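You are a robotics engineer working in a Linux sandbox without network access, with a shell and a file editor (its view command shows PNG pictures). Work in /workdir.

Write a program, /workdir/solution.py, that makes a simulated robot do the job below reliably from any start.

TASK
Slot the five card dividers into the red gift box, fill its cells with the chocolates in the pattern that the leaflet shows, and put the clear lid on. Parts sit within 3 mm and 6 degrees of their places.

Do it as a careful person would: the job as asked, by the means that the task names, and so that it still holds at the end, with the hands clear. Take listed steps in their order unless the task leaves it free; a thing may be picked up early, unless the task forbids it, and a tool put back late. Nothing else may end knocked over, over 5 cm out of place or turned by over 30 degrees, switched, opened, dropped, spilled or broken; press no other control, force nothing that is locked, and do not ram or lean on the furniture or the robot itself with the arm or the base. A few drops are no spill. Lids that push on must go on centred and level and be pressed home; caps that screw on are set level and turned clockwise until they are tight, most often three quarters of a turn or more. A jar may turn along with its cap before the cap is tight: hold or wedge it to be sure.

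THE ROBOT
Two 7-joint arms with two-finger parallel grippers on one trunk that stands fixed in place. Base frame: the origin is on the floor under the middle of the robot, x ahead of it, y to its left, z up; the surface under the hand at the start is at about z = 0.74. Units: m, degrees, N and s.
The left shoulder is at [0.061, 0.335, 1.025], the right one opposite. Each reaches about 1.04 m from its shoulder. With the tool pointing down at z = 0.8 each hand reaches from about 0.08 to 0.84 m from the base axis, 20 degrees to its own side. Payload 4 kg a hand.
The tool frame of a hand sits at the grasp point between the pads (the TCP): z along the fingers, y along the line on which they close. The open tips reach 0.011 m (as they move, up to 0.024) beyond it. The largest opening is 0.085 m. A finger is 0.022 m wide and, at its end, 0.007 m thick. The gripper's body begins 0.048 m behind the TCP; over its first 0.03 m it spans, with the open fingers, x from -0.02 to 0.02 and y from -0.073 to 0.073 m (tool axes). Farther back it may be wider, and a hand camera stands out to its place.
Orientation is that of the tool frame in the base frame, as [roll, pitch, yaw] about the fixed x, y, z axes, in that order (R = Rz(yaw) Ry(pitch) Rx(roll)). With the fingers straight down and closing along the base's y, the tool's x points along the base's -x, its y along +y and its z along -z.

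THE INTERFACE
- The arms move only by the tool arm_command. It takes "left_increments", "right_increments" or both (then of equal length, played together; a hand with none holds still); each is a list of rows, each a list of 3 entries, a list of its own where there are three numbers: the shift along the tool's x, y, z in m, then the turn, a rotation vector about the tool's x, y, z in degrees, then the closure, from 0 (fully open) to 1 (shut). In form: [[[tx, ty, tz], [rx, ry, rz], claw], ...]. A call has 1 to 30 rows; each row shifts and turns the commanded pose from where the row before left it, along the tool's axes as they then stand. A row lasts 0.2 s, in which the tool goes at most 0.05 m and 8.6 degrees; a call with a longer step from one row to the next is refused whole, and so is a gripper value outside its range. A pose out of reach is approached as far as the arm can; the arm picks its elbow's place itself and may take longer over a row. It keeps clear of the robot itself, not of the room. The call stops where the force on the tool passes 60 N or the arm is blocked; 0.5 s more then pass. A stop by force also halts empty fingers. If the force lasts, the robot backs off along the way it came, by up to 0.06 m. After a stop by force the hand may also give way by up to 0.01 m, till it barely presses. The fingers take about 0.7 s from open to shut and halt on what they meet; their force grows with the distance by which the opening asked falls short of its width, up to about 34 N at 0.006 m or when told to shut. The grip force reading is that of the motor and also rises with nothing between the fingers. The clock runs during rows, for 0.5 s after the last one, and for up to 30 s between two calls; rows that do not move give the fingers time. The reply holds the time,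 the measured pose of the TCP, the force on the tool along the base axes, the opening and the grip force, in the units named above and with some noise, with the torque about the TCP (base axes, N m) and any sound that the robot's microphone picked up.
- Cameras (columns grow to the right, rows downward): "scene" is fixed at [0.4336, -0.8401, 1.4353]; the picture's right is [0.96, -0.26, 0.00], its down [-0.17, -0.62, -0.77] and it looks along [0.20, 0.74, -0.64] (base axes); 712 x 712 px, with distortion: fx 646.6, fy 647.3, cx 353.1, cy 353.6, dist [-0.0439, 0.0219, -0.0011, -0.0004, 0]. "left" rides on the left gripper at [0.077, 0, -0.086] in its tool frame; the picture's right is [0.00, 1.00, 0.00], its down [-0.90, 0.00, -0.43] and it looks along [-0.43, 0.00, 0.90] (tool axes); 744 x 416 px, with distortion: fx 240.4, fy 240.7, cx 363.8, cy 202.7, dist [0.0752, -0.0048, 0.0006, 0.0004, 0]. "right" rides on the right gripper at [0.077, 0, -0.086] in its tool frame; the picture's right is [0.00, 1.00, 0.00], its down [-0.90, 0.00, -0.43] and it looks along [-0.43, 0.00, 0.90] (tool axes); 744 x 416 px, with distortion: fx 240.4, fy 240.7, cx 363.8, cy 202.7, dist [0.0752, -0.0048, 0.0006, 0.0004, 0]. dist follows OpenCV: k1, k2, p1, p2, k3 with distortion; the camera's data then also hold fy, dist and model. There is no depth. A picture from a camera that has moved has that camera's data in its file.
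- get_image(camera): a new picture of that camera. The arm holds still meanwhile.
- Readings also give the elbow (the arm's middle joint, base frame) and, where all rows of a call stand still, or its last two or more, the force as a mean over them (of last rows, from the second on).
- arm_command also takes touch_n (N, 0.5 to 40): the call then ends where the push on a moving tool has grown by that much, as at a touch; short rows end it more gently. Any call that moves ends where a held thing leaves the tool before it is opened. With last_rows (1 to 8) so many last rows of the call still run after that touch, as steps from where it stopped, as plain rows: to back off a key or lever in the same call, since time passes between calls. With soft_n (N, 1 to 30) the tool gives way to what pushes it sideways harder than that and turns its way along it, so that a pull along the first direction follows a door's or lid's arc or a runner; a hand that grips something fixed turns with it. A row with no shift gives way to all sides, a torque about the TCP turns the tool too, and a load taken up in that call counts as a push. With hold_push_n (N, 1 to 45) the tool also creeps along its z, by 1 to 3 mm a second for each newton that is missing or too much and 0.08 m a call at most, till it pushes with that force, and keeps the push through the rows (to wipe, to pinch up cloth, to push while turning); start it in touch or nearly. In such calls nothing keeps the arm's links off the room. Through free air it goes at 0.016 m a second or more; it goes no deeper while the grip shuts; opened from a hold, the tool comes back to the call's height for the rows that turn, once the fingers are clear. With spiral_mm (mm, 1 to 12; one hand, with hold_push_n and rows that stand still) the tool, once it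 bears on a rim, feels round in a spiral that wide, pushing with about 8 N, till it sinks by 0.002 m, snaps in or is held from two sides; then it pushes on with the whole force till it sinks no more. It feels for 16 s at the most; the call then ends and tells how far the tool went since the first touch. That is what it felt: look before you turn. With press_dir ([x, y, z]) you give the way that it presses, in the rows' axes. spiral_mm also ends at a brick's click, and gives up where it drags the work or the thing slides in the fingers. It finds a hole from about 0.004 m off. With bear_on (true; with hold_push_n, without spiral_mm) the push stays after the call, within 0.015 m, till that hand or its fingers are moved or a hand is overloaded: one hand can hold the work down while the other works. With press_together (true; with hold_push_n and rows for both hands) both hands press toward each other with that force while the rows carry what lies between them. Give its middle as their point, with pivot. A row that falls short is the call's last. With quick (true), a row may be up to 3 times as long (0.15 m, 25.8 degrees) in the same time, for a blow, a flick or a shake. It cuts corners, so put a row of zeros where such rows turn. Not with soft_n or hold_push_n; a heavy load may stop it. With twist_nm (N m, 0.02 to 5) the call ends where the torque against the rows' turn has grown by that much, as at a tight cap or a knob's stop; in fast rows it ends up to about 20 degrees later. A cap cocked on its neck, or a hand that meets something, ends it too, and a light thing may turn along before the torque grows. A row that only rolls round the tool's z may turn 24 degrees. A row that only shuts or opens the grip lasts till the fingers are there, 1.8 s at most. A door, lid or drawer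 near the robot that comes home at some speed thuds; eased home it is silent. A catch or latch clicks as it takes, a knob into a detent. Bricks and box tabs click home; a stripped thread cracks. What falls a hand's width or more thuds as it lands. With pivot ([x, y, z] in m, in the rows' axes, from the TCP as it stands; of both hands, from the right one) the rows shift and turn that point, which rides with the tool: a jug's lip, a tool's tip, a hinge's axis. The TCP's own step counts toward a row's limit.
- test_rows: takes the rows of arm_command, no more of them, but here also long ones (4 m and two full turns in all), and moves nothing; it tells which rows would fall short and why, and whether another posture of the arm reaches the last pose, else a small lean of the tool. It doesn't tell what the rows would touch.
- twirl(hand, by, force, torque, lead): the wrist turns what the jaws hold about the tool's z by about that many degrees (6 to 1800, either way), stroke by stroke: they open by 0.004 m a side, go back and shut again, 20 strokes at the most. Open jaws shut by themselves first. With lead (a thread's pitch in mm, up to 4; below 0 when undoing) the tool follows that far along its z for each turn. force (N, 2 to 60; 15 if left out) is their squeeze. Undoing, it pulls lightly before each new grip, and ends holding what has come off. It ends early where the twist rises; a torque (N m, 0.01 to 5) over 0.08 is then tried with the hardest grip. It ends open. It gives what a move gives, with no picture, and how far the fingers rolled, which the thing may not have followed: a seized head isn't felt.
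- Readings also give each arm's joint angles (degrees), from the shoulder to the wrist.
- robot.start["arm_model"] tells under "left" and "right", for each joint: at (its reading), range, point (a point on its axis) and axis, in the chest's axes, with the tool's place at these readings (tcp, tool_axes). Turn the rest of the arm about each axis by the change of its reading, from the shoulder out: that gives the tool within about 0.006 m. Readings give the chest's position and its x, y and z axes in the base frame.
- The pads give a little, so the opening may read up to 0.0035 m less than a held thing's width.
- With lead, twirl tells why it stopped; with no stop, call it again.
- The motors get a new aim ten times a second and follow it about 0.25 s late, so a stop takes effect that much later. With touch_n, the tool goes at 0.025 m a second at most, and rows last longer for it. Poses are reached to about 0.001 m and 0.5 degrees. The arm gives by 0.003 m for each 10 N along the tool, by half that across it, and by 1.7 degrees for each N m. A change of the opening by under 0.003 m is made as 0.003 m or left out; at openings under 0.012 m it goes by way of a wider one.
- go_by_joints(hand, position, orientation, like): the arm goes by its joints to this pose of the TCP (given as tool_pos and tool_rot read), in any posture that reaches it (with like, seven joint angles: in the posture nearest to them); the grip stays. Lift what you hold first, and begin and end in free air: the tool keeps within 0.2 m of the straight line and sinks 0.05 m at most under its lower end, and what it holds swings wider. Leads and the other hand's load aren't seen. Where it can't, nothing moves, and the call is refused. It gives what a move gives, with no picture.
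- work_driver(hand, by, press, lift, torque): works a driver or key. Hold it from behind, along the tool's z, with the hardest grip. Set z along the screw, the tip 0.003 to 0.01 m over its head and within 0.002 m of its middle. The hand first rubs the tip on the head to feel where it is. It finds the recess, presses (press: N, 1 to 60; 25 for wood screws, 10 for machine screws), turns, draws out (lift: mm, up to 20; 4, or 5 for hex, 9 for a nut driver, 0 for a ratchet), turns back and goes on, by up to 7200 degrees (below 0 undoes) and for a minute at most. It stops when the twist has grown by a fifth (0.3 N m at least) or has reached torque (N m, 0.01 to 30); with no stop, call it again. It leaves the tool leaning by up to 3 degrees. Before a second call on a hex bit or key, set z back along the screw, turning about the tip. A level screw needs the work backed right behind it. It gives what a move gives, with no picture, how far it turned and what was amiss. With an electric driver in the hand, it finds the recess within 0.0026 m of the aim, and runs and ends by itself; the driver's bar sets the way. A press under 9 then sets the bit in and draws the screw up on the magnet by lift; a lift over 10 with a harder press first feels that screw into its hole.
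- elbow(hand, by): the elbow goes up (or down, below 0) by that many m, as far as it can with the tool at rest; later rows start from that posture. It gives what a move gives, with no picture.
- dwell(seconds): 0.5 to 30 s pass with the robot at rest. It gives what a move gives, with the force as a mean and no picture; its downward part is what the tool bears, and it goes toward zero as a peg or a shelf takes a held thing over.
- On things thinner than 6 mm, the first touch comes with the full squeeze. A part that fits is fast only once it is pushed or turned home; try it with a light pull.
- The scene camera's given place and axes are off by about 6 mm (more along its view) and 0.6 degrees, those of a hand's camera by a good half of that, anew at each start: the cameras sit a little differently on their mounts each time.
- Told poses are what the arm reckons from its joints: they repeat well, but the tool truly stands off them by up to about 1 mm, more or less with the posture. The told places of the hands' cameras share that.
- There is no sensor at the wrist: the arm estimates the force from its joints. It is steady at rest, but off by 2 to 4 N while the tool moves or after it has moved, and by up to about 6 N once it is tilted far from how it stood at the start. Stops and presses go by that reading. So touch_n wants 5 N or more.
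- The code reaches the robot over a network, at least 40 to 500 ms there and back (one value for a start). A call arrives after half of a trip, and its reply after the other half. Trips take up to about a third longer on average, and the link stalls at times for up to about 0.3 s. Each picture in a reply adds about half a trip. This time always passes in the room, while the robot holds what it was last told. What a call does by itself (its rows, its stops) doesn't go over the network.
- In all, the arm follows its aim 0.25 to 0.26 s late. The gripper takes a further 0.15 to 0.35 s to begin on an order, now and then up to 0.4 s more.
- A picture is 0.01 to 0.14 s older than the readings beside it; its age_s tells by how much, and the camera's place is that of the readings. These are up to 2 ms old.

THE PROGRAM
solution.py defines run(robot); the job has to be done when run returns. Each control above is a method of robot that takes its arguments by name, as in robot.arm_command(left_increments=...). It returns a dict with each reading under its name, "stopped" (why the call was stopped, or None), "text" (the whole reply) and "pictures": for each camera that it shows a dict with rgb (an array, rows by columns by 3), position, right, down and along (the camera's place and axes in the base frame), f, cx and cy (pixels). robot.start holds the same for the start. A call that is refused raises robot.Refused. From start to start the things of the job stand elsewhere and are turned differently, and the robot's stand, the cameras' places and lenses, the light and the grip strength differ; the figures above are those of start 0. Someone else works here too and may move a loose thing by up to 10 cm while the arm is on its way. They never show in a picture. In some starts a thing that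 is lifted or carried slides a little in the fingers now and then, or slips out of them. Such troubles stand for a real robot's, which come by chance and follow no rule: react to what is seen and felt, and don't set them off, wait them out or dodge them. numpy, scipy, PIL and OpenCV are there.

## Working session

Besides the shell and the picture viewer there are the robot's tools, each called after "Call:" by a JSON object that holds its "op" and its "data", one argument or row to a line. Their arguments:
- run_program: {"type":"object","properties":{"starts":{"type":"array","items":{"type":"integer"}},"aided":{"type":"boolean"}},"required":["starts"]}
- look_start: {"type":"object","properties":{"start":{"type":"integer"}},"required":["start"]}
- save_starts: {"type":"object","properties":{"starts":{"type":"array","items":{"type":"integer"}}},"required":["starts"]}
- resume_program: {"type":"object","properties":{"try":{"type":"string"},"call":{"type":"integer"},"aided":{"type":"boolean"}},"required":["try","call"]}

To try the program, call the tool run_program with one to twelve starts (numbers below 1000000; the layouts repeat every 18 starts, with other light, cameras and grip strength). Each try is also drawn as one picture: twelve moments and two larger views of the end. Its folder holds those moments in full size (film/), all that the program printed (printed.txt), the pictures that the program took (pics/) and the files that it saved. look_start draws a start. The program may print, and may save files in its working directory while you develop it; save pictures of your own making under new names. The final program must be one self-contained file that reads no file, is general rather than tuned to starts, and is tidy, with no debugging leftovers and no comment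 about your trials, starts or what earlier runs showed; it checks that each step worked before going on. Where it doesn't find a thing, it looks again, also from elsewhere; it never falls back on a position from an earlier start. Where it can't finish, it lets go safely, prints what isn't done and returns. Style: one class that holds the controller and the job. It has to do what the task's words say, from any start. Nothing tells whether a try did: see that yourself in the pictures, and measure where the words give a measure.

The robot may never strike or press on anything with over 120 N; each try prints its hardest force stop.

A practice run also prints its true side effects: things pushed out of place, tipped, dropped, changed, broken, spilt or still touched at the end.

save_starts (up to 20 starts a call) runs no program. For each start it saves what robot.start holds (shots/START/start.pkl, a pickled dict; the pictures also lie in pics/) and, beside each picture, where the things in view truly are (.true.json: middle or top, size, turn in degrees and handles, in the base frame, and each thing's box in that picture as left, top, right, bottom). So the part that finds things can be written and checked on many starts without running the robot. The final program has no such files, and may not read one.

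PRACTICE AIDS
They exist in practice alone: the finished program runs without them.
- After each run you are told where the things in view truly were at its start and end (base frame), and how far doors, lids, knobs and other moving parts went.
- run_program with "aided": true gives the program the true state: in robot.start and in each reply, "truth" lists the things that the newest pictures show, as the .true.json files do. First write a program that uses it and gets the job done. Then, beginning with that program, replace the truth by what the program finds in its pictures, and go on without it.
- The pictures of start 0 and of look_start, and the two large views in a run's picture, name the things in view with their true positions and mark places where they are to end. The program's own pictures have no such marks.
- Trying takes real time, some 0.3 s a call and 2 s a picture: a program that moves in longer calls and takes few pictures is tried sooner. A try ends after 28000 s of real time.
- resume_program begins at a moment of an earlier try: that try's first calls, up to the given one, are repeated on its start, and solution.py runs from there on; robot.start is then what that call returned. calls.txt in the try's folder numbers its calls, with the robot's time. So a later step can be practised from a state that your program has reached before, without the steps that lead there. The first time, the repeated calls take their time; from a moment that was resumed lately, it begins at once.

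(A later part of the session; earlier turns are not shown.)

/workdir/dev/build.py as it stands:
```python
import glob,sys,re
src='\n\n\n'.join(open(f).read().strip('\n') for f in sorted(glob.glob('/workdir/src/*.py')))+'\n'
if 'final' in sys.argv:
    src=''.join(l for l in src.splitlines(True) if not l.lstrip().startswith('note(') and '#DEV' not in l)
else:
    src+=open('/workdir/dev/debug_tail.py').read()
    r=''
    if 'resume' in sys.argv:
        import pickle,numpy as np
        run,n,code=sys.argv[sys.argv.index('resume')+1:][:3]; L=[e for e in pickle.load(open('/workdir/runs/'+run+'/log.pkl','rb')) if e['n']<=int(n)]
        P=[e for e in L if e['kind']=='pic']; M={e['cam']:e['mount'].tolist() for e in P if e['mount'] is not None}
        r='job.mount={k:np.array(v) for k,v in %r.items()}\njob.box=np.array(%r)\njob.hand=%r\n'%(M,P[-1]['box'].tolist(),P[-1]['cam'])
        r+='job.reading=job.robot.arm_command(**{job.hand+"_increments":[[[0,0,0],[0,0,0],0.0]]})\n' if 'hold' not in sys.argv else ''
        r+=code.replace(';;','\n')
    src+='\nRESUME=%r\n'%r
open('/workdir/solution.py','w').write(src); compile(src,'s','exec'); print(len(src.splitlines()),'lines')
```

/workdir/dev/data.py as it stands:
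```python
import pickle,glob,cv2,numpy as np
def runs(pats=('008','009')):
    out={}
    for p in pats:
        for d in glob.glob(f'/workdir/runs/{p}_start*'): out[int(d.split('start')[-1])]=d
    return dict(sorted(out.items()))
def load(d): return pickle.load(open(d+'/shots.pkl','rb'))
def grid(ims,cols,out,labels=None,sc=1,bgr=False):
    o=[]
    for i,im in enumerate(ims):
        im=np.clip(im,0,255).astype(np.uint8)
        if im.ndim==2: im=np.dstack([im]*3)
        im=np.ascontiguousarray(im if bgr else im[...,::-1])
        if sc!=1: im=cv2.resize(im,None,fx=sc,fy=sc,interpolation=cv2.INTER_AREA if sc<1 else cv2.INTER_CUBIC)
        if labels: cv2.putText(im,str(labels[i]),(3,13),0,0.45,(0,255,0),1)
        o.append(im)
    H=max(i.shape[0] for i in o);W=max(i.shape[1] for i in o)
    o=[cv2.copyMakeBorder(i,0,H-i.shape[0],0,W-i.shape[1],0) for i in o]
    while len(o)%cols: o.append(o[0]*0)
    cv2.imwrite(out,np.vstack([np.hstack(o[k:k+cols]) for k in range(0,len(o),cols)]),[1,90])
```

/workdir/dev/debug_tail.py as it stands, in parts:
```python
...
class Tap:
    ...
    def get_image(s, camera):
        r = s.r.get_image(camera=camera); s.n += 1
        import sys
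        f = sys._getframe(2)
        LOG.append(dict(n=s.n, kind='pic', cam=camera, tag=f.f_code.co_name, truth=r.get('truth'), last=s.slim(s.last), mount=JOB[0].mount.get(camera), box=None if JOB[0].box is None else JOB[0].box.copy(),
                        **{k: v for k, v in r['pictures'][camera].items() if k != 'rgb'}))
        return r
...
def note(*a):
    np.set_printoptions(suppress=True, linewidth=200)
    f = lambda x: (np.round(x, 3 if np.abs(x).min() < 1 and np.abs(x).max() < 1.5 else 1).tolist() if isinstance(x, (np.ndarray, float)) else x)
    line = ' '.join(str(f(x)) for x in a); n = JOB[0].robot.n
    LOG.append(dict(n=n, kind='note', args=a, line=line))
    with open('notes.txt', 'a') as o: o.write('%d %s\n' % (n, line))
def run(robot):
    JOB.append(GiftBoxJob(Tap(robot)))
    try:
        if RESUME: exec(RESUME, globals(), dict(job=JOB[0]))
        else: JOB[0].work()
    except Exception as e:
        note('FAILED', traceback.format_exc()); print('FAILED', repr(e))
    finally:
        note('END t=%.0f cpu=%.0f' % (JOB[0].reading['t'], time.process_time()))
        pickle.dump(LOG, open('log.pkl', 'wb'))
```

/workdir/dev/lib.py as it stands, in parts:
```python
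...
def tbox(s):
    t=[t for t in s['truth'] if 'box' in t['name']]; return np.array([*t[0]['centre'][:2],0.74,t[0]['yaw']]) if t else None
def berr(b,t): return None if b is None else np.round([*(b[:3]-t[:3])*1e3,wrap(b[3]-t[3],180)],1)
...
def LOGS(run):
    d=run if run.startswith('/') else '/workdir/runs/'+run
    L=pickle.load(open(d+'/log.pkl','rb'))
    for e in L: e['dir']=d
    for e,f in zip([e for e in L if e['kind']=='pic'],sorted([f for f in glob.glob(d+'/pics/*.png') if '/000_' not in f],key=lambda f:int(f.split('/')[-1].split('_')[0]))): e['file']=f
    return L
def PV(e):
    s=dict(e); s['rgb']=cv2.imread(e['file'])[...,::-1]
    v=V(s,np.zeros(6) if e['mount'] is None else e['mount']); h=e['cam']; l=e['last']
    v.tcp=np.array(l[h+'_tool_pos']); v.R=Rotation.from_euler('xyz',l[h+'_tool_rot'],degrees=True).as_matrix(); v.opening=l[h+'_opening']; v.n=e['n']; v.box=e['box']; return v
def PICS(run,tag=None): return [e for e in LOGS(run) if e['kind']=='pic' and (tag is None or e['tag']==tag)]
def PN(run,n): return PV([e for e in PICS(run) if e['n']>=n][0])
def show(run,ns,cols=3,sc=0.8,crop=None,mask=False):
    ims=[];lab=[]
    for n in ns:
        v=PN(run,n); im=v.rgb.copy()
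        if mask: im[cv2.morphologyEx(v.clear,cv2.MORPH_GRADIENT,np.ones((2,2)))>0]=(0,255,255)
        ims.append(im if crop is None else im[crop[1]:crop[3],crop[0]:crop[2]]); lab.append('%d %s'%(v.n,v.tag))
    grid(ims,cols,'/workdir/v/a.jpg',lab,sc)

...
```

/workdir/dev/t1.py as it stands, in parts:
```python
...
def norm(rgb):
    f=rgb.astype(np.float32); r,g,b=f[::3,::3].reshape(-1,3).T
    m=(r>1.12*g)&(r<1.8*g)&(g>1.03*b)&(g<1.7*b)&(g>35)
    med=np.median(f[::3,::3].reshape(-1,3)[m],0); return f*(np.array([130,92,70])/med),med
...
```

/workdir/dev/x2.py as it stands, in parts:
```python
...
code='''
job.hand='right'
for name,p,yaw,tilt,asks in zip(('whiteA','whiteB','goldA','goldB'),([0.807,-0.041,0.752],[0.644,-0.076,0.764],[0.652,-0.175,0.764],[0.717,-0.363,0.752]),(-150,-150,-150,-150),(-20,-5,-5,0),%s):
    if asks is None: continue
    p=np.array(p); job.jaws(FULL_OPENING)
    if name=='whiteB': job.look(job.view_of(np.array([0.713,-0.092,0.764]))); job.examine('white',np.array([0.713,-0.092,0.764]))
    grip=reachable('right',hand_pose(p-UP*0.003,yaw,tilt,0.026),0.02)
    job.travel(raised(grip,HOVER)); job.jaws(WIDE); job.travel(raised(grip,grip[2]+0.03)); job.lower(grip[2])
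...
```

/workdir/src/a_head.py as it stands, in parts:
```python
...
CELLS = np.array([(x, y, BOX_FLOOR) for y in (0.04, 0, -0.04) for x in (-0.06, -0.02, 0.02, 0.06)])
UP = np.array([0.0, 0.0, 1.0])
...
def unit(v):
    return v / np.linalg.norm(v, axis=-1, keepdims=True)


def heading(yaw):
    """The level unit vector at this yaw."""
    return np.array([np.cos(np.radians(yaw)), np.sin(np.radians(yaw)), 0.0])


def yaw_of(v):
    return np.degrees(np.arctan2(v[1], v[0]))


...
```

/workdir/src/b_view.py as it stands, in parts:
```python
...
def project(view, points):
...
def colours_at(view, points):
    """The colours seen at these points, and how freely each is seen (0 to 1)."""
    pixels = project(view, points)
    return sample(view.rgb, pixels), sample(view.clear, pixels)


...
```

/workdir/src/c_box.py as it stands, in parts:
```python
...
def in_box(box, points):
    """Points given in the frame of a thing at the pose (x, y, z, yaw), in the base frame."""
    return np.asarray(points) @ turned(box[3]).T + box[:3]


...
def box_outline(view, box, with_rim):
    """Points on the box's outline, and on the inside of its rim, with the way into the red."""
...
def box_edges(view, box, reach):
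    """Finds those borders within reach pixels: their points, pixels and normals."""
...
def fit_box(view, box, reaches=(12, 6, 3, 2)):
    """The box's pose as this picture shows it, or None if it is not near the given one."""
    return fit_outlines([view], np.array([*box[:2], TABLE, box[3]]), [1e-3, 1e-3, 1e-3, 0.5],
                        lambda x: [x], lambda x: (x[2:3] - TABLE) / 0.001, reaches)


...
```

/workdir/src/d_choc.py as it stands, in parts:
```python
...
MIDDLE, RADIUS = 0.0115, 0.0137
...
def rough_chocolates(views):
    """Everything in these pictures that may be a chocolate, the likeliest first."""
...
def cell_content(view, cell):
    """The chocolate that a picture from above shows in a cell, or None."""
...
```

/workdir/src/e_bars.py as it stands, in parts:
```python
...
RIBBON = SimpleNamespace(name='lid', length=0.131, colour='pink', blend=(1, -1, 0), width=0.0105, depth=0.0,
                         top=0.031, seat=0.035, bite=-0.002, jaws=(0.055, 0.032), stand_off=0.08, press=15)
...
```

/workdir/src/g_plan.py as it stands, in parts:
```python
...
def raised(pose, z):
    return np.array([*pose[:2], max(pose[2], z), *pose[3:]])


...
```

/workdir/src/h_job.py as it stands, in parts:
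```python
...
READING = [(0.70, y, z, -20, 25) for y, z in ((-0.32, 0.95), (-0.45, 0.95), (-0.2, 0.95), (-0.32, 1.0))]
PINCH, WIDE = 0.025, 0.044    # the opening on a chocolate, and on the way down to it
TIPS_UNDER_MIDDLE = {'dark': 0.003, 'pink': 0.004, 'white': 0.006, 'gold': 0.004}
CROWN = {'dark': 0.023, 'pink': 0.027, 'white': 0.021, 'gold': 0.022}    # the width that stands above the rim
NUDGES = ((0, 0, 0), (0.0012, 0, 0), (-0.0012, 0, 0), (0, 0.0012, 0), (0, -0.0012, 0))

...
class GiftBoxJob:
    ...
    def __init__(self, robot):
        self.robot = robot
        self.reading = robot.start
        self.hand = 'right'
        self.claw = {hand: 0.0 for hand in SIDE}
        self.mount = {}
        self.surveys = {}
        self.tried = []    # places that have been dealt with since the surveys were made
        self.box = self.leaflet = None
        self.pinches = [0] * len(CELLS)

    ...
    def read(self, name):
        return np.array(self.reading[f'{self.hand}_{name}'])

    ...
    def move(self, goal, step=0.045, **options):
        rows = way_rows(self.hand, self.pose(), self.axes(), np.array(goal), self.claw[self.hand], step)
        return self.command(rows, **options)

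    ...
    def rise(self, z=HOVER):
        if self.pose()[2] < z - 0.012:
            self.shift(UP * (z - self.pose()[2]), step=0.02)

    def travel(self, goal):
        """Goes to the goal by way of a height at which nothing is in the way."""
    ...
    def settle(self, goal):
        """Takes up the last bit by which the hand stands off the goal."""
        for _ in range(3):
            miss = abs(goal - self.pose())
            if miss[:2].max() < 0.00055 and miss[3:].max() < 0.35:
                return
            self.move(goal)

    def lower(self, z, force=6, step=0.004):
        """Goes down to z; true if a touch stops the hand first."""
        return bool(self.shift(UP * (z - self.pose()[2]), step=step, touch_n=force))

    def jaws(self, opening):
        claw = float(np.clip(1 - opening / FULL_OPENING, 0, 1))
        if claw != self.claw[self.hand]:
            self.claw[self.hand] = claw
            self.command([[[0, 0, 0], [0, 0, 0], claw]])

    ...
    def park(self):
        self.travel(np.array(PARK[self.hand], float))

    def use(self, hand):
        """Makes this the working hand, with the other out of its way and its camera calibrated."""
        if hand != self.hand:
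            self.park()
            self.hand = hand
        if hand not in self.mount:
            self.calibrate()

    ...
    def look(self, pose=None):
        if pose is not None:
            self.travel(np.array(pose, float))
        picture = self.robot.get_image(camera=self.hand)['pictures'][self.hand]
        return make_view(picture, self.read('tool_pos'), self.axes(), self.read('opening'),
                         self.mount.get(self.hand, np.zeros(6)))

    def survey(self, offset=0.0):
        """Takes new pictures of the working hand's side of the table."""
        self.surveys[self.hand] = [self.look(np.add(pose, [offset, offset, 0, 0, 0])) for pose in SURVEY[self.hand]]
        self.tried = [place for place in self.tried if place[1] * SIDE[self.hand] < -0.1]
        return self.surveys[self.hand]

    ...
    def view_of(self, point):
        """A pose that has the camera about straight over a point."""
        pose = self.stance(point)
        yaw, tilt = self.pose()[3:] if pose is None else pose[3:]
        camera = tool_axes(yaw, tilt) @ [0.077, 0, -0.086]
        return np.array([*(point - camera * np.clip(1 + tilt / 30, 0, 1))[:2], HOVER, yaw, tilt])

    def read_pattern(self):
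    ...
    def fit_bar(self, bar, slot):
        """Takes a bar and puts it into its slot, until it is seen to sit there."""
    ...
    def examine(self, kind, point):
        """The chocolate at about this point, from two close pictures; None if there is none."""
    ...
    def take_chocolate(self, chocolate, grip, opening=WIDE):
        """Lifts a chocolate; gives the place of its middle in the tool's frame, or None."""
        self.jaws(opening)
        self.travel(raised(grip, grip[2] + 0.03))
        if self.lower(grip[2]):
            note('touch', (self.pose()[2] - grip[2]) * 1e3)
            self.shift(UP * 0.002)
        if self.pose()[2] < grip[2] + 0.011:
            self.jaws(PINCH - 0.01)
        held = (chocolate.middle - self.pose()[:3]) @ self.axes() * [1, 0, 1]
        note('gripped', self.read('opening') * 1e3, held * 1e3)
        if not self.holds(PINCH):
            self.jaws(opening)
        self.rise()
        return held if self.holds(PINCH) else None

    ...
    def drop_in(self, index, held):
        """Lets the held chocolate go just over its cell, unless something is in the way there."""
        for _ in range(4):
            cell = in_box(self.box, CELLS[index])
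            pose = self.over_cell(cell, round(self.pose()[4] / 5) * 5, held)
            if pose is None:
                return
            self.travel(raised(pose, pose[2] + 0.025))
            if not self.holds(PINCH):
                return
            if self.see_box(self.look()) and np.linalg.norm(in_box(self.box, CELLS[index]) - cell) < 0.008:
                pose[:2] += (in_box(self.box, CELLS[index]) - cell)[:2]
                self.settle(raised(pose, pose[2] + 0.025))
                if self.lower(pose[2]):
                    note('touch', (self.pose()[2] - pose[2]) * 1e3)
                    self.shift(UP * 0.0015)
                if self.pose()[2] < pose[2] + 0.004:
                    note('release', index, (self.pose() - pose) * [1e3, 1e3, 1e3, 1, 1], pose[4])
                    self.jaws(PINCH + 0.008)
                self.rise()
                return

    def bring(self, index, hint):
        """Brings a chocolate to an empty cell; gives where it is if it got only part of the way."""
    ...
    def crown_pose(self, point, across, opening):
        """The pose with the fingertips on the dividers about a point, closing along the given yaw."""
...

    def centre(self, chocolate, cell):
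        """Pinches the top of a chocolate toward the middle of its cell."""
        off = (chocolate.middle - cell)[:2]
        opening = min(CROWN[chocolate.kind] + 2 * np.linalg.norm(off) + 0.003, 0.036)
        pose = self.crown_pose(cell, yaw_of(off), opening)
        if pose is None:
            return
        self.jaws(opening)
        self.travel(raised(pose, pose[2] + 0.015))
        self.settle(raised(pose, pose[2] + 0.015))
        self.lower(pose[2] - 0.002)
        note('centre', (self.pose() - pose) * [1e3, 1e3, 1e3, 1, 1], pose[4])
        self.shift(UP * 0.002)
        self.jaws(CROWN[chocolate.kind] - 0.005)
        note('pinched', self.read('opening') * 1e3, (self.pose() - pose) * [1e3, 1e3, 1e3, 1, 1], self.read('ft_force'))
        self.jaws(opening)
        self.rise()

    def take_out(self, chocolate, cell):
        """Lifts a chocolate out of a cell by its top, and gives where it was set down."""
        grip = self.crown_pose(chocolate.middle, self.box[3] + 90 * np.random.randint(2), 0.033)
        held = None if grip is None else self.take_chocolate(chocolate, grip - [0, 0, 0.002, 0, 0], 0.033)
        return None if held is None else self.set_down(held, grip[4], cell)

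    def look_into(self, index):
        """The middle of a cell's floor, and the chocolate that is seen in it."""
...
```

```bash
cd /workdir && sed -i 's/exec(RESUME, globals(), dict(job=JOB\[0\]))/exec(RESUME, dict(globals(), job=JOB[0]))/' dev/debug_tail.py && python - <<'E'
s=open('dev/lib.py').read()
s=s.replace("zip([e for e in L if e['kind']=='pic'],sorted(","zip([e for e in L if e['kind']=='pic'][::-1],sorted(").replace("key=lambda f:int(f.split('/')[-1].split('_')[0])))","key=lambda f:-int(f.split('/')[-1].split('_')[0])))")
open('dev/lib.py','w').write(s)
s=open('dev/x2.py').read()
s=s.replace("    if name=='whiteB': job.look(job.view_of(np.array([0.713,-0.092,0.764]))); job.examine('white',np.array([0.713,-0.092,0.764]))\n","    if name=='whiteB': job.examine('white',np.array([0.713,-0.092,0.764])); T=job.robot.get_image(camera='right')['truth']; p=min([np.array(t['centre']) for t in T if 'white' in t['name']],key=lambda c:np.linalg.norm(c-p))\n")
s=s.replace("('whiteA','whiteB','goldA','goldB'),([0.807,-0.041,0.752],[0.644,-0.076,0.764],","('whiteB','whiteA','goldA','goldB'),([0.644,-0.076,0.764],[0.807,-0.041,0.752],").replace("(-20,-5,-5,0)","(-5,-20,-5,0)")
s=s.replace("job.hand='right'","job.use('right')")
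open('dev/x2.py','w').write(s)
E
python dev/x2.py "([21],[21],[21],[21])"
```

```text
1355 lines
```

Call:
{"op": "resume_program", "data": {
  "try": "runs/012_start3",
  "call": 316,
  "aided": true
}}

```text
start 3: the program ran to its end; ended at 547 s after 75 calls; force stops 0; side effects: none; picture: runs/016_start3/film.png
truly, at the start (base frame, m): red gift box middle [0.625, 0.086, 0.751], turned -91.0 degrees; long card divider middle [0.607, 0.351, 0.756], turned -93.0 degrees; long card divider middle [0.544, 0.354, 0.756], turned -93.0 degrees; short card divider middle [0.48, 0.358, 0.756], turned -93.0 degrees; short card divider middle [0.512, 0.356, 0.756], turned -93.0 degrees; short card divider middle [0.576, 0.352, 0.756], turned -93.0 degrees; dark chocolate middle [0.531, -0.323, 0.752], turned 61.0 degrees; dark chocolate middle [0.549, -0.11, 0.752], turned 143.0 degrees; dark chocolate middle [0.614, 0.209, 0.752], turned 6.0 degrees; dark chocolate middle [0.787, -0.159, 0.752], turned 14.0 degrees; raspberry chocolate middle [0.506, 0.062, 0.751], turned 128.0 degrees; raspberry chocolate middle [0.578, -0.052, 0.763], turned 55.0 degrees; raspberry chocolate middle [0.746, -0.258, 0.763], turned 82.0 degrees; raspberry chocolate middle [0.534, -0.234, 0.751], turned 92.0 degrees; white truffle middle [0.807, -0.041, 0.752], turned -107.0 degrees; white truffle middle [0.713, -0.092, 0.764], turned -85.0 degrees
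truly, at the end (base frame, m): red gift box middle [0.627, 0.087, 0.751], turned -91.0 degrees; long card divider middle [0.607, 0.087, 0.752], turned -91.0 degrees; long card divider middle [0.647, 0.086, 0.752], turned -91.0 degrees; short card divider middle [0.626, 0.046, 0.752], turned 179.0 degrees; short card divider middle [0.628, 0.126, 0.752], turned 180.0 degrees; short card divider middle [0.627, 0.086, 0.752], turned 179.0 degrees; dark chocolate middle [0.586, 0.027, 0.756], turned 45.0 degrees; dark chocolate middle [0.627, 0.067, 0.756], turned 95.0 degrees; dark chocolate middle [0.627, 0.107, 0.756], turned -7.0 degrees; dark chocolate middle [0.666, 0.147, 0.756], turned 59.0 degrees; raspberry chocolate middle [0.587, 0.067, 0.755], turned 131.0 degrees; raspberry chocolate middle [0.666, 0.106, 0.755], turned 81.0 degrees; raspberry chocolate middle [0.629, 0.146, 0.755], turned 90.0 degrees; raspberry chocolate middle [0.626, 0.026, 0.755], turned 93.0 degrees; white truffle middle [0.81, -0.04, 0.752], turned -104.0 degrees; white truffle middle [0.643, -0.075, 0.764], turned -81.0 degrees
```

```bash
cd /workdir && cut -c1-200 runs/016_start3/notes.txt | head -70
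```

```text
6 examine white [0.713, -0.092, 0.764] [689.2, -68.5, 786.2] [-0.527, 0.32, -0.787] -0.007
20 X whiteB a21(2.0s):24.8/17 w:24.8/17 w:24.8/17 w:24.8/16 up:24.8/17 w:24.8/16 dn:24.8/16
37 X whiteA a21(1.9s):24.8/17 w:24.8/17 w:24.8/16 w:24.8/17 up:24.8/17 w:24.8/17 dn:24.8/16
54 X goldA a21(2.2s):24.8/20 w:24.8/20 w:24.8/20 w:24.8/20 up:24.8/20 w:24.8/20 dn:24.8/20
71 X goldB a21(1.3s):24.4/20 w:24.4/18 w:24.4/17 w:24.4/18 up:24.4/18 w:24.4/18 dn:24.4/18
75 END t=547 cpu=2
```

```bash
cd /workdir && python dev/x2.py "([23],[23],[23],[23])"
```

```text
1355 lines
```

Call:
{"op": "resume_program", "data": {
  "try": "runs/012_start3",
  "call": 316
}}

```text
start 3: the program ran to its end; ended at 459 s after 7 calls; force stops 0; side effects: none; picture: runs/017_start3/film.png
truly, at the start (base frame, m): red gift box middle [0.625, 0.086, 0.751], turned -91.0 degrees; long card divider middle [0.607, 0.351, 0.756], turned -93.0 degrees; long card divider middle [0.544, 0.354, 0.756], turned -93.0 degrees; short card divider middle [0.48, 0.358, 0.756], turned -93.0 degrees; short card divider middle [0.512, 0.356, 0.756], turned -93.0 degrees; short card divider middle [0.576, 0.352, 0.756], turned -93.0 degrees; dark chocolate middle [0.531, -0.323, 0.752], turned 61.0 degrees; dark chocolate middle [0.549, -0.11, 0.752], turned 143.0 degrees; dark chocolate middle [0.614, 0.209, 0.752], turned 6.0 degrees; dark chocolate middle [0.787, -0.159, 0.752], turned 14.0 degrees; raspberry chocolate middle [0.506, 0.062, 0.751], turned 128.0 degrees; raspberry chocolate middle [0.578, -0.052, 0.763], turned 55.0 degrees; raspberry chocolate middle [0.746, -0.258, 0.763], turned 82.0 degrees; raspberry chocolate middle [0.534, -0.234, 0.751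], turned 92.0 degrees; white truffle middle [0.807, -0.041, 0.752], turned -107.0 degrees; white truffle middle [0.713, -0.092, 0.764], turned -85.0 degrees
truly, at the end (base frame, m): red gift box middle [0.627, 0.087, 0.751], turned -91.0 degrees; long card divider middle [0.607, 0.087, 0.752], turned -91.0 degrees; long card divider middle [0.647, 0.086, 0.752], turned -91.0 degrees; short card divider middle [0.626, 0.046, 0.752], turned 179.0 degrees; short card divider middle [0.628, 0.126, 0.752], turned 180.0 degrees; short card divider middle [0.627, 0.086, 0.752], turned 179.0 degrees; dark chocolate middle [0.586, 0.027, 0.756], turned 45.0 degrees; dark chocolate middle [0.627, 0.067, 0.756], turned 95.0 degrees; dark chocolate middle [0.627, 0.107, 0.756], turned -7.0 degrees; dark chocolate middle [0.666, 0.147, 0.756], turned 59.0 degrees; raspberry chocolate middle [0.587, 0.067, 0.755], turned 131.0 degrees; raspberry chocolate middle [0.666, 0.106, 0.755], turned 81.0 degrees; raspberry chocolate middle [0.629, 0.146, 0.755], turned 90.0 degrees; raspberry chocolate middle [0.626, 0.026, 0.755], turned 93.0 degrees; white truffle middle [0.807, -0.041, 0.752], turned -107.0 degrees; white truffle middle [0.643, -0.076, 0.764], turned -81.0 degrees
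FAILED KeyError('truth')
```

Call:
{"op": "resume_program", "data": {
  "try": "runs/012_start3",
  "call": 316,
  "aided": true
}}

```text
start 3: the program ran to its end; ended at 545 s after 75 calls; force stops 0; side effects: none; picture: runs/018_start3/film.png
truly, at the start (base frame, m): red gift box middle [0.625, 0.086, 0.751], turned -91.0 degrees; long card divider middle [0.607, 0.351, 0.756], turned -93.0 degrees; long card divider middle [0.544, 0.354, 0.756], turned -93.0 degrees; short card divider middle [0.48, 0.358, 0.756], turned -93.0 degrees; short card divider middle [0.512, 0.356, 0.756], turned -93.0 degrees; short card divider middle [0.576, 0.352, 0.756], turned -93.0 degrees; dark chocolate middle [0.531, -0.323, 0.752], turned 61.0 degrees; dark chocolate middle [0.549, -0.11, 0.752], turned 143.0 degrees; dark chocolate middle [0.614, 0.209, 0.752], turned 6.0 degrees; dark chocolate middle [0.787, -0.159, 0.752], turned 14.0 degrees; raspberry chocolate middle [0.506, 0.062, 0.751], turned 128.0 degrees; raspberry chocolate middle [0.578, -0.052, 0.763], turned 55.0 degrees; raspberry chocolate middle [0.746, -0.258, 0.763], turned 82.0 degrees; raspberry chocolate middle [0.534, -0.234, 0.751], turned 92.0 degrees; white truffle middle [0.807, -0.041, 0.752], turned -107.0 degrees; white truffle middle [0.713, -0.092, 0.764], turned -85.0 degrees
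truly, at the end (base frame, m): red gift box middle [0.627, 0.087, 0.751], turned -91.0 degrees; long card divider middle [0.607, 0.087, 0.752], turned -91.0 degrees; long card divider middle [0.647, 0.086, 0.752], turned -91.0 degrees; short card divider middle [0.626, 0.046, 0.752], turned 179.0 degrees; short card divider middle [0.628, 0.126, 0.752], turned 180.0 degrees; short card divider middle [0.627, 0.086, 0.752], turned 179.0 degrees; dark chocolate middle [0.586, 0.027, 0.756], turned 45.0 degrees; dark chocolate middle [0.627, 0.067, 0.756], turned 95.0 degrees; dark chocolate middle [0.627, 0.107, 0.756], turned -7.0 degrees; dark chocolate middle [0.666, 0.147, 0.756], turned 59.0 degrees; raspberry chocolate middle [0.587, 0.067, 0.755], turned 131.0 degrees; raspberry chocolate middle [0.666, 0.106, 0.755], turned 81.0 degrees; raspberry chocolate middle [0.629, 0.146, 0.755], turned 90.0 degrees; raspberry chocolate middle [0.626, 0.026, 0.755], turned 93.0 degrees; white truffle middle [0.81, -0.042, 0.752], turned -108.0 degrees; white truffle middle [0.642, -0.075, 0.764], turned -81.0 degrees
```

```bash
cd /workdir && cut -c1-200 runs/018_start3/notes.txt | head -70; cd dev; python - <<'E'
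from lib import *
ims=[];lab=[]
for run in ('016_start3','018_start3'):
    P=[e for e in PICS(run) if e['tag']=='<module>' and e['last']['right_opening']>0.08]
    for e in P:
        v=PV(e); c=v.eye.copy(); 
        cs=[s for s in rough_chocolates([v]) if s.kind in('white','gold')]
        p=min(cs,key=lambda s:np.linalg.norm((s.middle-c)[:2])).middle if cs else c
        g=np.dstack([*np.meshgrid(*[np.arange(-100,100)*0.00025]*2),np.zeros((200,200))])
        ims.append(colours_at(v,p+g)[0]); lab.append('%s %d'%(run[:3],e['n']))
grid(ims,4,'/workdir/v/a.jpg',lab,1.5)
E
```

```text
6 examine white [0.713, -0.092, 0.764] [689.2, -68.5, 786.5] [-0.527, 0.32, -0.787] -0.008
20 X whiteB a23(2.1s):25.2/8 w:25.2/7 w:25.2/7 w:25.2/8 up:25.2/8 w:25.2/7 dn:25.2/7
37 X whiteA a23(1.3s):25.2/8 w:25.2/8 w:25.2/8 w:25.2/8 up:25.2/8 w:25.2/8 dn:25.2/9
54 X goldA a23(1.4s):25.5/8 w:25.5/8 w:25.5/9 w:25.5/8 up:25.5/8 w:25.5/8 dn:25.5/9
71 X goldB a23(1.2s):24.8/8 w:24.8/8 w:24.8/8 w:24.8/8 up:24.8/9 w:24.8/8 dn:24.8/8
75 END t=544 cpu=2
```

View /workdir/v/a.jpg

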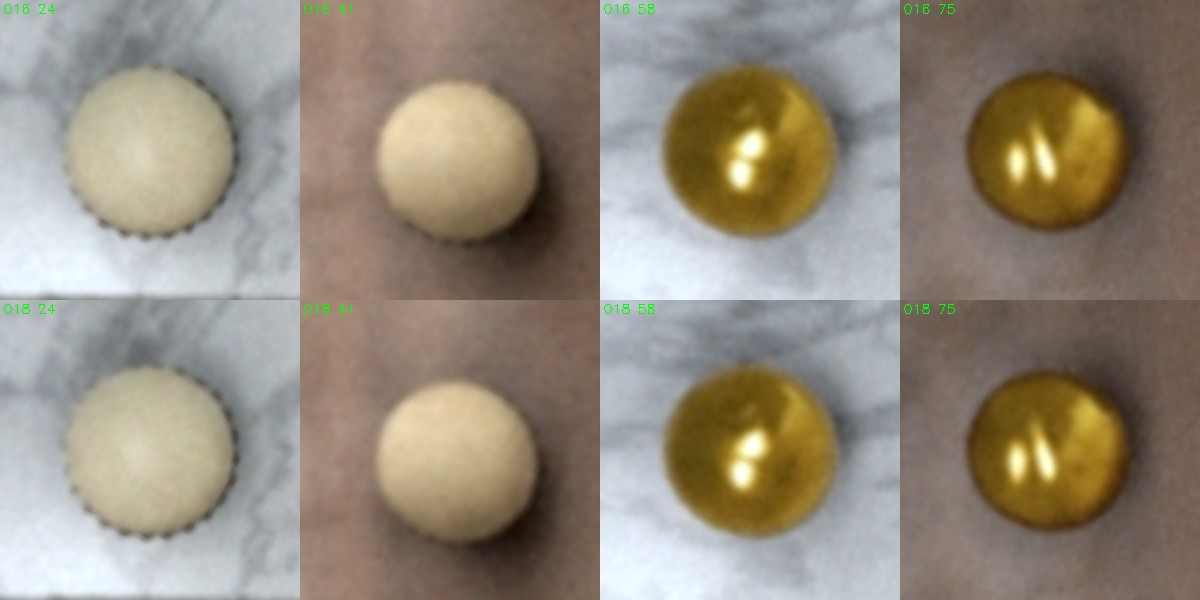

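```bash
cd /workdir && python - <<'E'
p='src/h_job.py'; s=open(p).read()
def sub(a,b,new):
    global s
    i=s.index(a); j=s.index(b,i) if b else len(s)
    s=s[:i]+new+s[j:]
sub("    def centre(","    def take_out(",'''    def centre(self, chocolate, cell):
        """Straddles the top of a chocolate and pushes it to the middle of its cell, without a squeeze."""
        way, opening = (cell - chocolate.middle) * [1, 1, 0], CROWN[chocolate.kind] + 2 * PLAY
        pose = self.crown_pose(chocolate.middle, yaw_of(way), opening)
        if pose is None:
            return
        self.jaws(opening)
        self.travel(raised(pose, pose[2] + 0.015))
        self.settle(raised(pose, pose[2] + 0.015))
        self.lower(pose[2] - 0.002, step=0.003)
        note('centre', (self.pose() - pose) * [1e3, 1e3, 1e3, 1, 1], pose[4])
        pose[2] = max(pose[2] + 0.002, self.pose()[2] + 0.001)
        self.move(pose)
        pose[:3] += way + PLAY * unit(way)
        self.move(pose, step=0.002)
        note('pushed', (self.pose() - pose) * [1e3, 1e3, 1e3, 1, 1], self.read('ft_force'))
        self.rise()

''')
s=s.replace("self.jaws(PINCH - 0.01)","self.jaws(SQUEEZE)")
s=s.replace("""PINCH, WIDE = 0.025, 0.044    # the opening on a chocolate, and on the way down to it
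TIPS_UNDER_MIDDLE = {'dark': 0.003, 'pink': 0.004, 'white': 0.006, 'gold': 0.004}
CROWN = {'dark': 0.023, 'pink': 0.027, 'white': 0.021, 'gold': 0.022}    # the width that stands above the rim
""","""PINCH, WIDE = 0.026, 0.044    # the opening on a chocolate, and on the way down to it
SQUEEZE = 0.022    # the opening asked for: it holds every kind, and dents none
TIPS_UNDER_MIDDLE = {'dark': 0.003, 'pink': 0.004, 'white': 0.005, 'gold': 0.003}
CROWN = {'dark': 0.023, 'pink': 0.027, 'white': 0.021, 'gold': 0.023}    # the width that stands above the rim
PLAY = 0.002
""").replace("self.jaws(PINCH + 0.008)","self.jaws(PINCH + 0.007)").replace("self.pinches","self.pushes")
open(p,'w').write(s)
E
cat > dev/x3.txt <<'E'
job.use('left');job.survey();job.use('right');job.survey();job.read_pattern()
for i in (2,9,3,8):
    job.bring(i,None); cell,c=job.look_into(i); note('PLACED',i,c.kind,(c.middle-cell)[:2]*1e3)
for i in (5,0,1,7,2,9,3,8):
    cell,c=job.look_into(i)
    for d in (heading(40*i)*0.003,np.zeros(3)):
        k=c; way=(cell+d-c.middle)*[1,1,0]; job.centre(c,cell+d); cell,c=job.look_into(i)
        e=(c.middle-cell-d)
        note('PUSH',i,c.kind,'way %.1f'%(np.linalg.norm(way)*1e3),'over %.1f side %.1f'%(e@unit(way)*1e3,e@np.cross(UP,unit(way))*1e3))
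job.fit_bar(RIBBON,(0,0,90));job.park()
E
python dev/build.py resume 012_start3 316 "$(cat dev/x3.txt)"
```

```text
1357 lines
```

Call:
{"op": "resume_program", "data": {
  "try": "runs/012_start3",
  "call": 316,
  "aided": true
}}

```text
start 3: the program ran to its end; ended at 948 s after 360 calls; force stops 0; side effects: none; picture: runs/019_start3/film.png
truly, at the start (base frame, m): red gift box middle [0.625, 0.086, 0.751], turned -91.0 degrees; long card divider middle [0.607, 0.351, 0.756], turned -93.0 degrees; long card divider middle [0.544, 0.354, 0.756], turned -93.0 degrees; short card divider middle [0.48, 0.358, 0.756], turned -93.0 degrees; short card divider middle [0.512, 0.356, 0.756], turned -93.0 degrees; short card divider middle [0.576, 0.352, 0.756], turned -93.0 degrees; dark chocolate middle [0.531, -0.323, 0.752], turned 61.0 degrees; dark chocolate middle [0.549, -0.11, 0.752], turned 143.0 degrees; dark chocolate middle [0.614, 0.209, 0.752], turned 6.0 degrees; dark chocolate middle [0.787, -0.159, 0.752], turned 14.0 degrees; raspberry chocolate middle [0.506, 0.062, 0.751], turned 128.0 degrees; raspberry chocolate middle [0.578, -0.052, 0.763], turned 55.0 degrees; raspberry chocolate middle [0.746, -0.258, 0.763], turned 82.0 degrees; raspberry chocolate middle [0.534, -0.234, 0.751], turned 92.0 degrees; white truffle middle [0.807, -0.041, 0.752], turned -107.0 degrees; white truffle middle [0.713, -0.092, 0.764], turned -85.0 degrees
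truly, at the end (base frame, m): red gift box middle [0.626, 0.091, 0.751], turned -91.0 degrees; long card divider middle [0.606, 0.091, 0.752], turned -91.0 degrees; long card divider middle [0.647, 0.091, 0.752], turned -91.0 degrees; short card divider middle [0.626, 0.051, 0.752], turned 179.0 degrees; short card divider middle [0.627, 0.131, 0.752], turned 179.0 degrees; short card divider middle [0.626, 0.091, 0.752], turned 179.0 degrees; dark chocolate middle [0.586, 0.031, 0.756], turned 45.0 degrees; dark chocolate middle [0.624, 0.07, 0.756], turned 93.0 degrees; dark chocolate middle [0.626, 0.109, 0.756], turned -7.0 degrees; dark chocolate middle [0.665, 0.151, 0.756], turned 59.0 degrees; raspberry chocolate middle [0.586, 0.069, 0.755], turned 129.0 degrees; raspberry chocolate middle [0.666, 0.11, 0.755], turned 81.0 degrees; raspberry chocolate middle [0.627, 0.15, 0.755], turned 88.0 degrees; raspberry chocolate middle [0.625, 0.03, 0.755], turned 93.0 degrees; white truffle middle [0.587, 0.112, 0.756], turned -90.0 degrees; white truffle middle [0.667, 0.071, 0.756], turned 148.0 degrees
```

```bash
cd /workdir && grep -v -e content -e ' rim ' -e ' grip ' runs/019_start3/notes.txt | cut -c1-150 | head -100
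```

```text
20 examine white [0.717, -0.091, 0.757] [710.2, -93.5, 756.7] [0.349, -0.155, -0.924] -0.02
26 examine white [0.806, -0.043, 0.757] [806.6, -42.6, 754.8] [0.0, 0.0, 1.0] 0.974
31 gripped 25.5 [1.5, -0.0, 14.0]
39 release 2 [-1.044, -0.396, -0.75, 0.143, -0.3] -20.0
44 PLACED 2 white [-6.1, 5.2]
54 examine white [0.647, -0.076, 0.757] [643.6, -77.9, 766.0] [0.0, 0.0, 1.0] 0.918
59 gripped 24.8 [-0.3, -0.0, 19.2]
66 release 9 [-0.222, 0.188, -0.893, -0.31, 0.2] -5.0
71 PLACED 9 white [-1.9, -2.2]
75 examine gold [0.653, -0.176, 0.757] [652.1, -175.0, 765.0] [0.0, 0.0, 1.0] 0.875
80 gripped 25.2 [0.8, -0.0, 20.0]
87 release 3 [-0.03, 0.196, 0.207, 0.039, -0.0] -5.0
92 PLACED 3 gold [-1.5, 0.0]
96 examine gold [0.714, -0.358, 0.757] [716.7, -363.5, 753.0] [0.0, 0.0, 1.0] 1.0
101 gripped 25.2 [-0.5, -0.0, 20.7]
107 release 8 [-0.333, 0.392, -0.325, -0.297, -0.2] 0.0
112 PLACED 8 gold [-0.5, 0.25]
121 centre [0.215, -0.254, -0.383, -0.239, -0.1] 0.0
123 pushed [-0.094, 0.424, 1.017, 0.261, -0.0] [0.9, 1.3, 1.7]
127 PUSH 5 dark way 3.7 over -1.4 side -0.1
133 centre [0.147, 0.533, -0.183, -0.235, 0.1] 0.0
135 pushed [0.149, 0.301, 0.217, 0.265, -0.1] [-1.3, 0.9, 1.1]
139 PUSH 5 dark way 1.6 over -2.1 side -0.1
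147 centre [-0.018, -0.064, 1.417, -0.314, 0.1] 0.0
149 pushed [0.637, -0.447, 0.9, -0.313, -0.2] [-2.7, 1.8, 1.5]
153 PUSH 0 dark way 3.8 over -2.5 side -0.3
159 centre [-0.1, -0.0, 1.7, 0.0, -0.2] 0.0
161 pushed [0.833, 0.151, -0.1, 0.001, 0.1] [-1.2, 1.8, 1.9]
165 PUSH 0 dark way 0.7 over -0.7 side -0.0
171 centre [-0.3, 0.4, 1.7, -0.1, 0.1] 0.0
173 pushed [0.403, -0.697, 0.8, -0.116, -0.4] [-0.3, 1.1, 2.7]
177 PUSH 1 pink way 3.6 over -1.9 side 0.1
181 centre [-0.256, 0.31, -0.478, 0.102, 0.2] 0.0
183 pushed [-0.113, -0.683, -0.778, -0.399, 0.1] [-1.3, 1.9, 1.4]
187 PUSH 1 pink way 1.3 over 2.5 side 0.5
194 centre [0.511, -0.195, 1.422, 0.257, -0.0] 0.0
196 pushed [-0.761, -0.666, -0.6, -0.143, -0.0] [0.4, -0.9, 0.4]
200 PUSH 7 pink way 2.1 over 2.0 side -0.1
206 centre [0.2, 0.5, -1.8, 0.0, 0.1] 0.0
208 pushed [-0.392, -0.111, 0.322, 0.113, -0.2] [1.1, -1.2, -1.7]
212 PUSH 7 pink way 4.8 over -0.5 side -0.0
220 centre [-0.2, -0.5, 1.9, -0.2, -0.1] 0.0
222 pushed [-0.275, 0.349, 0.3, -0.242, 0.1] [0.1, -0.8, -1.3]
226 PUSH 2 white way 7.2 over -1.3 side -0.0
233 centre [-0.099, -0.143, 0.233, 0.116, -0.1] 0.0
235 pushed [0.284, 0.419, 0.533, -0.184, 0.3] [0.3, 0.7, 1.0]
239 PUSH 2 white way 3.4 over -0.7 side -0.0
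245 centre [-0.314, -0.422, -0.067, 0.058, 0.1] 0.0
247 pushed [0.326, 0.575, 0.133, 0.157, -0.2] [-0.3, -1.6, 1.4]
251 PUSH 9 white way 5.5 over 0.6 side 0.2
258 centre [1.1, -0.1, 1.8, -0.3, -0.1] 0.0
260 pushed [-0.123, -0.477, 0.8, 0.177, -0.1] [1.0, 0.9, 0.4]
264 PUSH 9 white way 3.5 over -1.5 side -0.1
271 centre [0.342, -0.498, 0.817, -0.077, 0.1] 0.0
273 pushed [-0.296, -0.735, -0.283, 0.222, 0.1] [1.3, -1.9, 2.0]
277 PUSH 3 gold way 2.4 over 0.7 side 0.7
281 centre [-0.0, 0.2, 2.0, 0.2, -0.1] 0.0
283 pushed [-0.399, -0.073, -0.1, 0.005, -0.0] [0.6, -0.1, -2.0]
287 PUSH 3 gold way 4.0 over -1.6 side -0.1
296 centre [-0.136, -0.337, 0.617, -0.149, -0.1] 0.0
298 pushed [-0.311, 0.105, -0.483, -0.048, -0.2] [-1.7, 0.7, 3.1]
302 PUSH 8 gold way 3.7 over 0.1 side 0.3
308 centre [0.3, -0.5, 2.2, -0.2, -0.2] 0.0
310 pushed [0.761, -0.141, 0.3, -0.008, 0.1] [1.6, -1.2, 0.0]
314 PUSH 8 gold way 3.1 over -1.2 side 0.0
316 lying lid [840.0, 194.7, 771.0, 35.7] True 1.2
318 lying lid [839.7, 194.3, 771.0, 35.6] True 0.943
325 bite lid 30.7 [0.8, 0.2, 0.8, 155.6, -15.0]
332 held lid [0.753, 0.423, 0.0, -0.087] False 1.5
335 seat lid -0.841 [0.8, -0.6, 3.2]
336 pressed lid -0.741 [-3.5, 1.6, 16.3]
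340 after lid [-2.8, 2.3, 0.0, 0.1] False 3.1
342 lying lid [625.9, 87.4, 772.2, 179.7] True 3.2
347 bite lid 31.4 [0.6, 0.1, 0.8, 269.7, 0.0]
350 held lid [-0.7, -3.3, 0.0, 0.1] True 5.0
352 held lid [0.29, -0.629, 0.0, 0.268] True 5.4
354 seat lid -2.6 [0.4, -1.3, 0.7]
355 pressed lid -3.2 [-0.7, 0.0, 9.0]
359 after lid [-0.34, 0.613, 0.0, -0.031] True 0.976
360 END t=948 cpu=31
```

```bash
cd /workdir/dev && cat > t18.py <<'E'
from lib import *
KN={'dark':'dark','raspberry':'pink','white':'white','gold':'gold'}
def near(v,p):
    T=[t for t in v.truth or [] if t['name'].split()[0] in KN]; t=min(T,key=lambda t:np.linalg.norm(t['centre']-p)) if T else None
    return t if t and np.linalg.norm(t['centre']-p)<0.02 else None
for run in sys.argv[1:]:
    L=LOGS(run); rel=None
    for e in L:
        if e['kind']=='note' and e['args'][0]=='examine': kind=e['args'][1]
        if e['kind']=='note' and e['args'][0]=='gripped': held=e['args'][2]/1e3
        if e['kind']=='pic' and e['tag'] in('drop_in','hover'): de=e
        if e['kind']=='note' and e['args'][0]=='release': rel=e['args']
        if e['kind']=='pic' and e['tag']=='look_into' and rel:
            f=PV(e); d=PV(de); i=rel[1]; p=d.tcp+d.R@held; t=near(d,p); b=fit_box(f,f.box)
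            c=in_box(b,CELLS[i]+UP*MIDDLE); u=near(f,c); H=np.array([heading(yaw_of(d.R[:,1])-90),d.R[:,1]]); r=cell_content(f,c-UP*MIDDLE); tb=tbox(e)
            print('%-5s %3d'%(kind,rel[3]),'held',(held*1e3).round(1),'in hand true',t and ((t['centre']-p)@np.vstack([H,UP]).T*1e3).round(1),t and t['tilt'],'| final true',u and tb is not None and ((u['centre']-tb[:3]-c+b[:3])@H.T*1e3).round(1),u and u['tilt'],'seen',r and ((r.middle-c)@H.T*1e3).round(1)); rel=None
E
python t18.py 019_start3 013_start3; python - <<'E'
from lib import *
show('019_start3',[34,44,332,340,350,359],3,0.9)
E
```

```text
white -20 held [ 1.5 -0.  14. ] in hand true [-1.5 -0.7 -2.2] 0 | final true [ 0.5 -6.9] 0 seen [ 0.7 -8. ]
white  -5 held [-0.3 -0.  19.2] in hand true [ 1.1 -1.9 -3.9] 0 | final true [ 2.3 -0.2] 0 seen [2.9 0.2]
gold   -5 held [ 0.8 -0.  20. ] in hand true None None | final true None None seen [ 1.1 -1. ]
gold    0 held [-0.5 -0.  20.7] in hand true None None | final true None None seen [ 0.2 -0.5]
gold   -5 held [-1.9  0.  21.2] in hand true None None | final true None None seen [0.5 1.2]
gold    0 held [-0.4 -0.  16.6] in hand true None None | final true None None seen [0.5 1.6]
white  -5 held [ 0.1 -0.  17.1] in hand true [ 0.3 -1.3 -2.4] 1 | final true [2.3 1.3] 0 seen [ 2.5 -1.4]
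```

View /workdir/v/a.jpg

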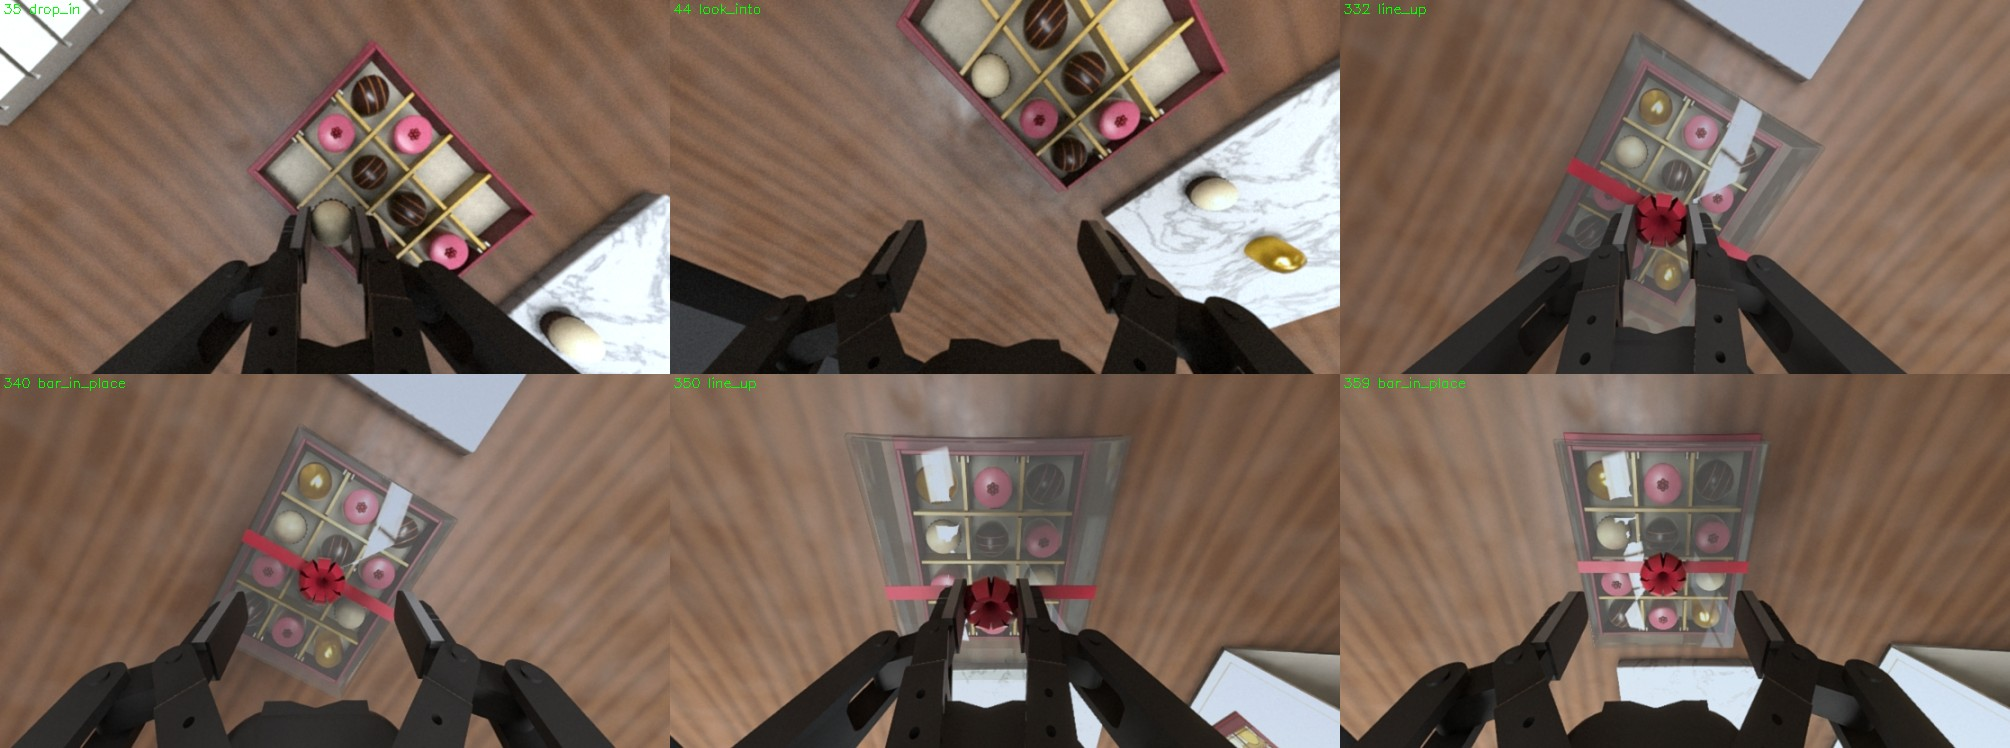

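```bash
cd /workdir/dev && cat > t21.py <<'E'
from lib import *
Z=[]
for run in ('012_start7','012_start3','019_start3'):
    for e in PICS(run):
        if e['tag'] in('drop_in','look_into','fill_cell','line_up','fit_bar','bar_in_place'):
            v=PV(e); b=fit_box(v,v.box); t=tbox(e)
            lid=(run=='012_start7' and e['n']>420) or (run=='019_start3' and e['n']>320)
            if lid: print(run,e['n'],e['tag'],berr(b,t))
            elif b is not None and t is not None: Z.append(berr(b,t))
Z=np.array(Z); print(len(Z),Z.mean(0).round(2),Z.std(0).round(2),Z.min(0),Z.max(0))
ims=[]
for n in (332,340,350):
    v=PN('019_start3',n); b=fit_box(v,v.box); im=cv2.resize(v.rgb,None,fx=3,fy=3,interpolation=cv2.INTER_CUBIC)
    t=tbox([e for e in PICS('019_start3') if e['n']==n][0]); t[3]=b[3]
    pts,pix,nor,_=box_edges(v,b,2)
    for q in project(v,in_box(t,box_outline(v,t,True)[0])): cv2.circle(im,tuple(np.int32(q*3+1)),1,(0,255,0),-1)
    for q in pix: cv2.circle(im,tuple(np.int32(q*3+1)),2,(0,0,255),-1)
    ims.append(im[90:1000,600:1500])
grid(ims,3,'/workdir/v/a.jpg',None,0.75)
E
python t21.py
```

```text
012_start7 423 line_up [-0.8 -1.1  0.8  0.2]
012_start7 434 line_up [0.1 0.3 1.  0.3]
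019_start3 332 line_up [0.4 0.3 0.5 0.4]
019_start3 340 bar_in_place [-1.2  2.9 -2.8  0.7]
019_start3 350 line_up [-0.2  0.3  0.1  0.6]
019_start3 352 line_up [-0.   0.1  0.3  0.5]
019_start3 359 bar_in_place [0.2 0.3 0.4 0.3]
102 [ 0.05 -0.93  0.13  0.29] [0.45 0.89 0.32 0.23] [-1.2 -2.5 -0.7 -0.5] [1.2 0.6 0.9 0.8]
```

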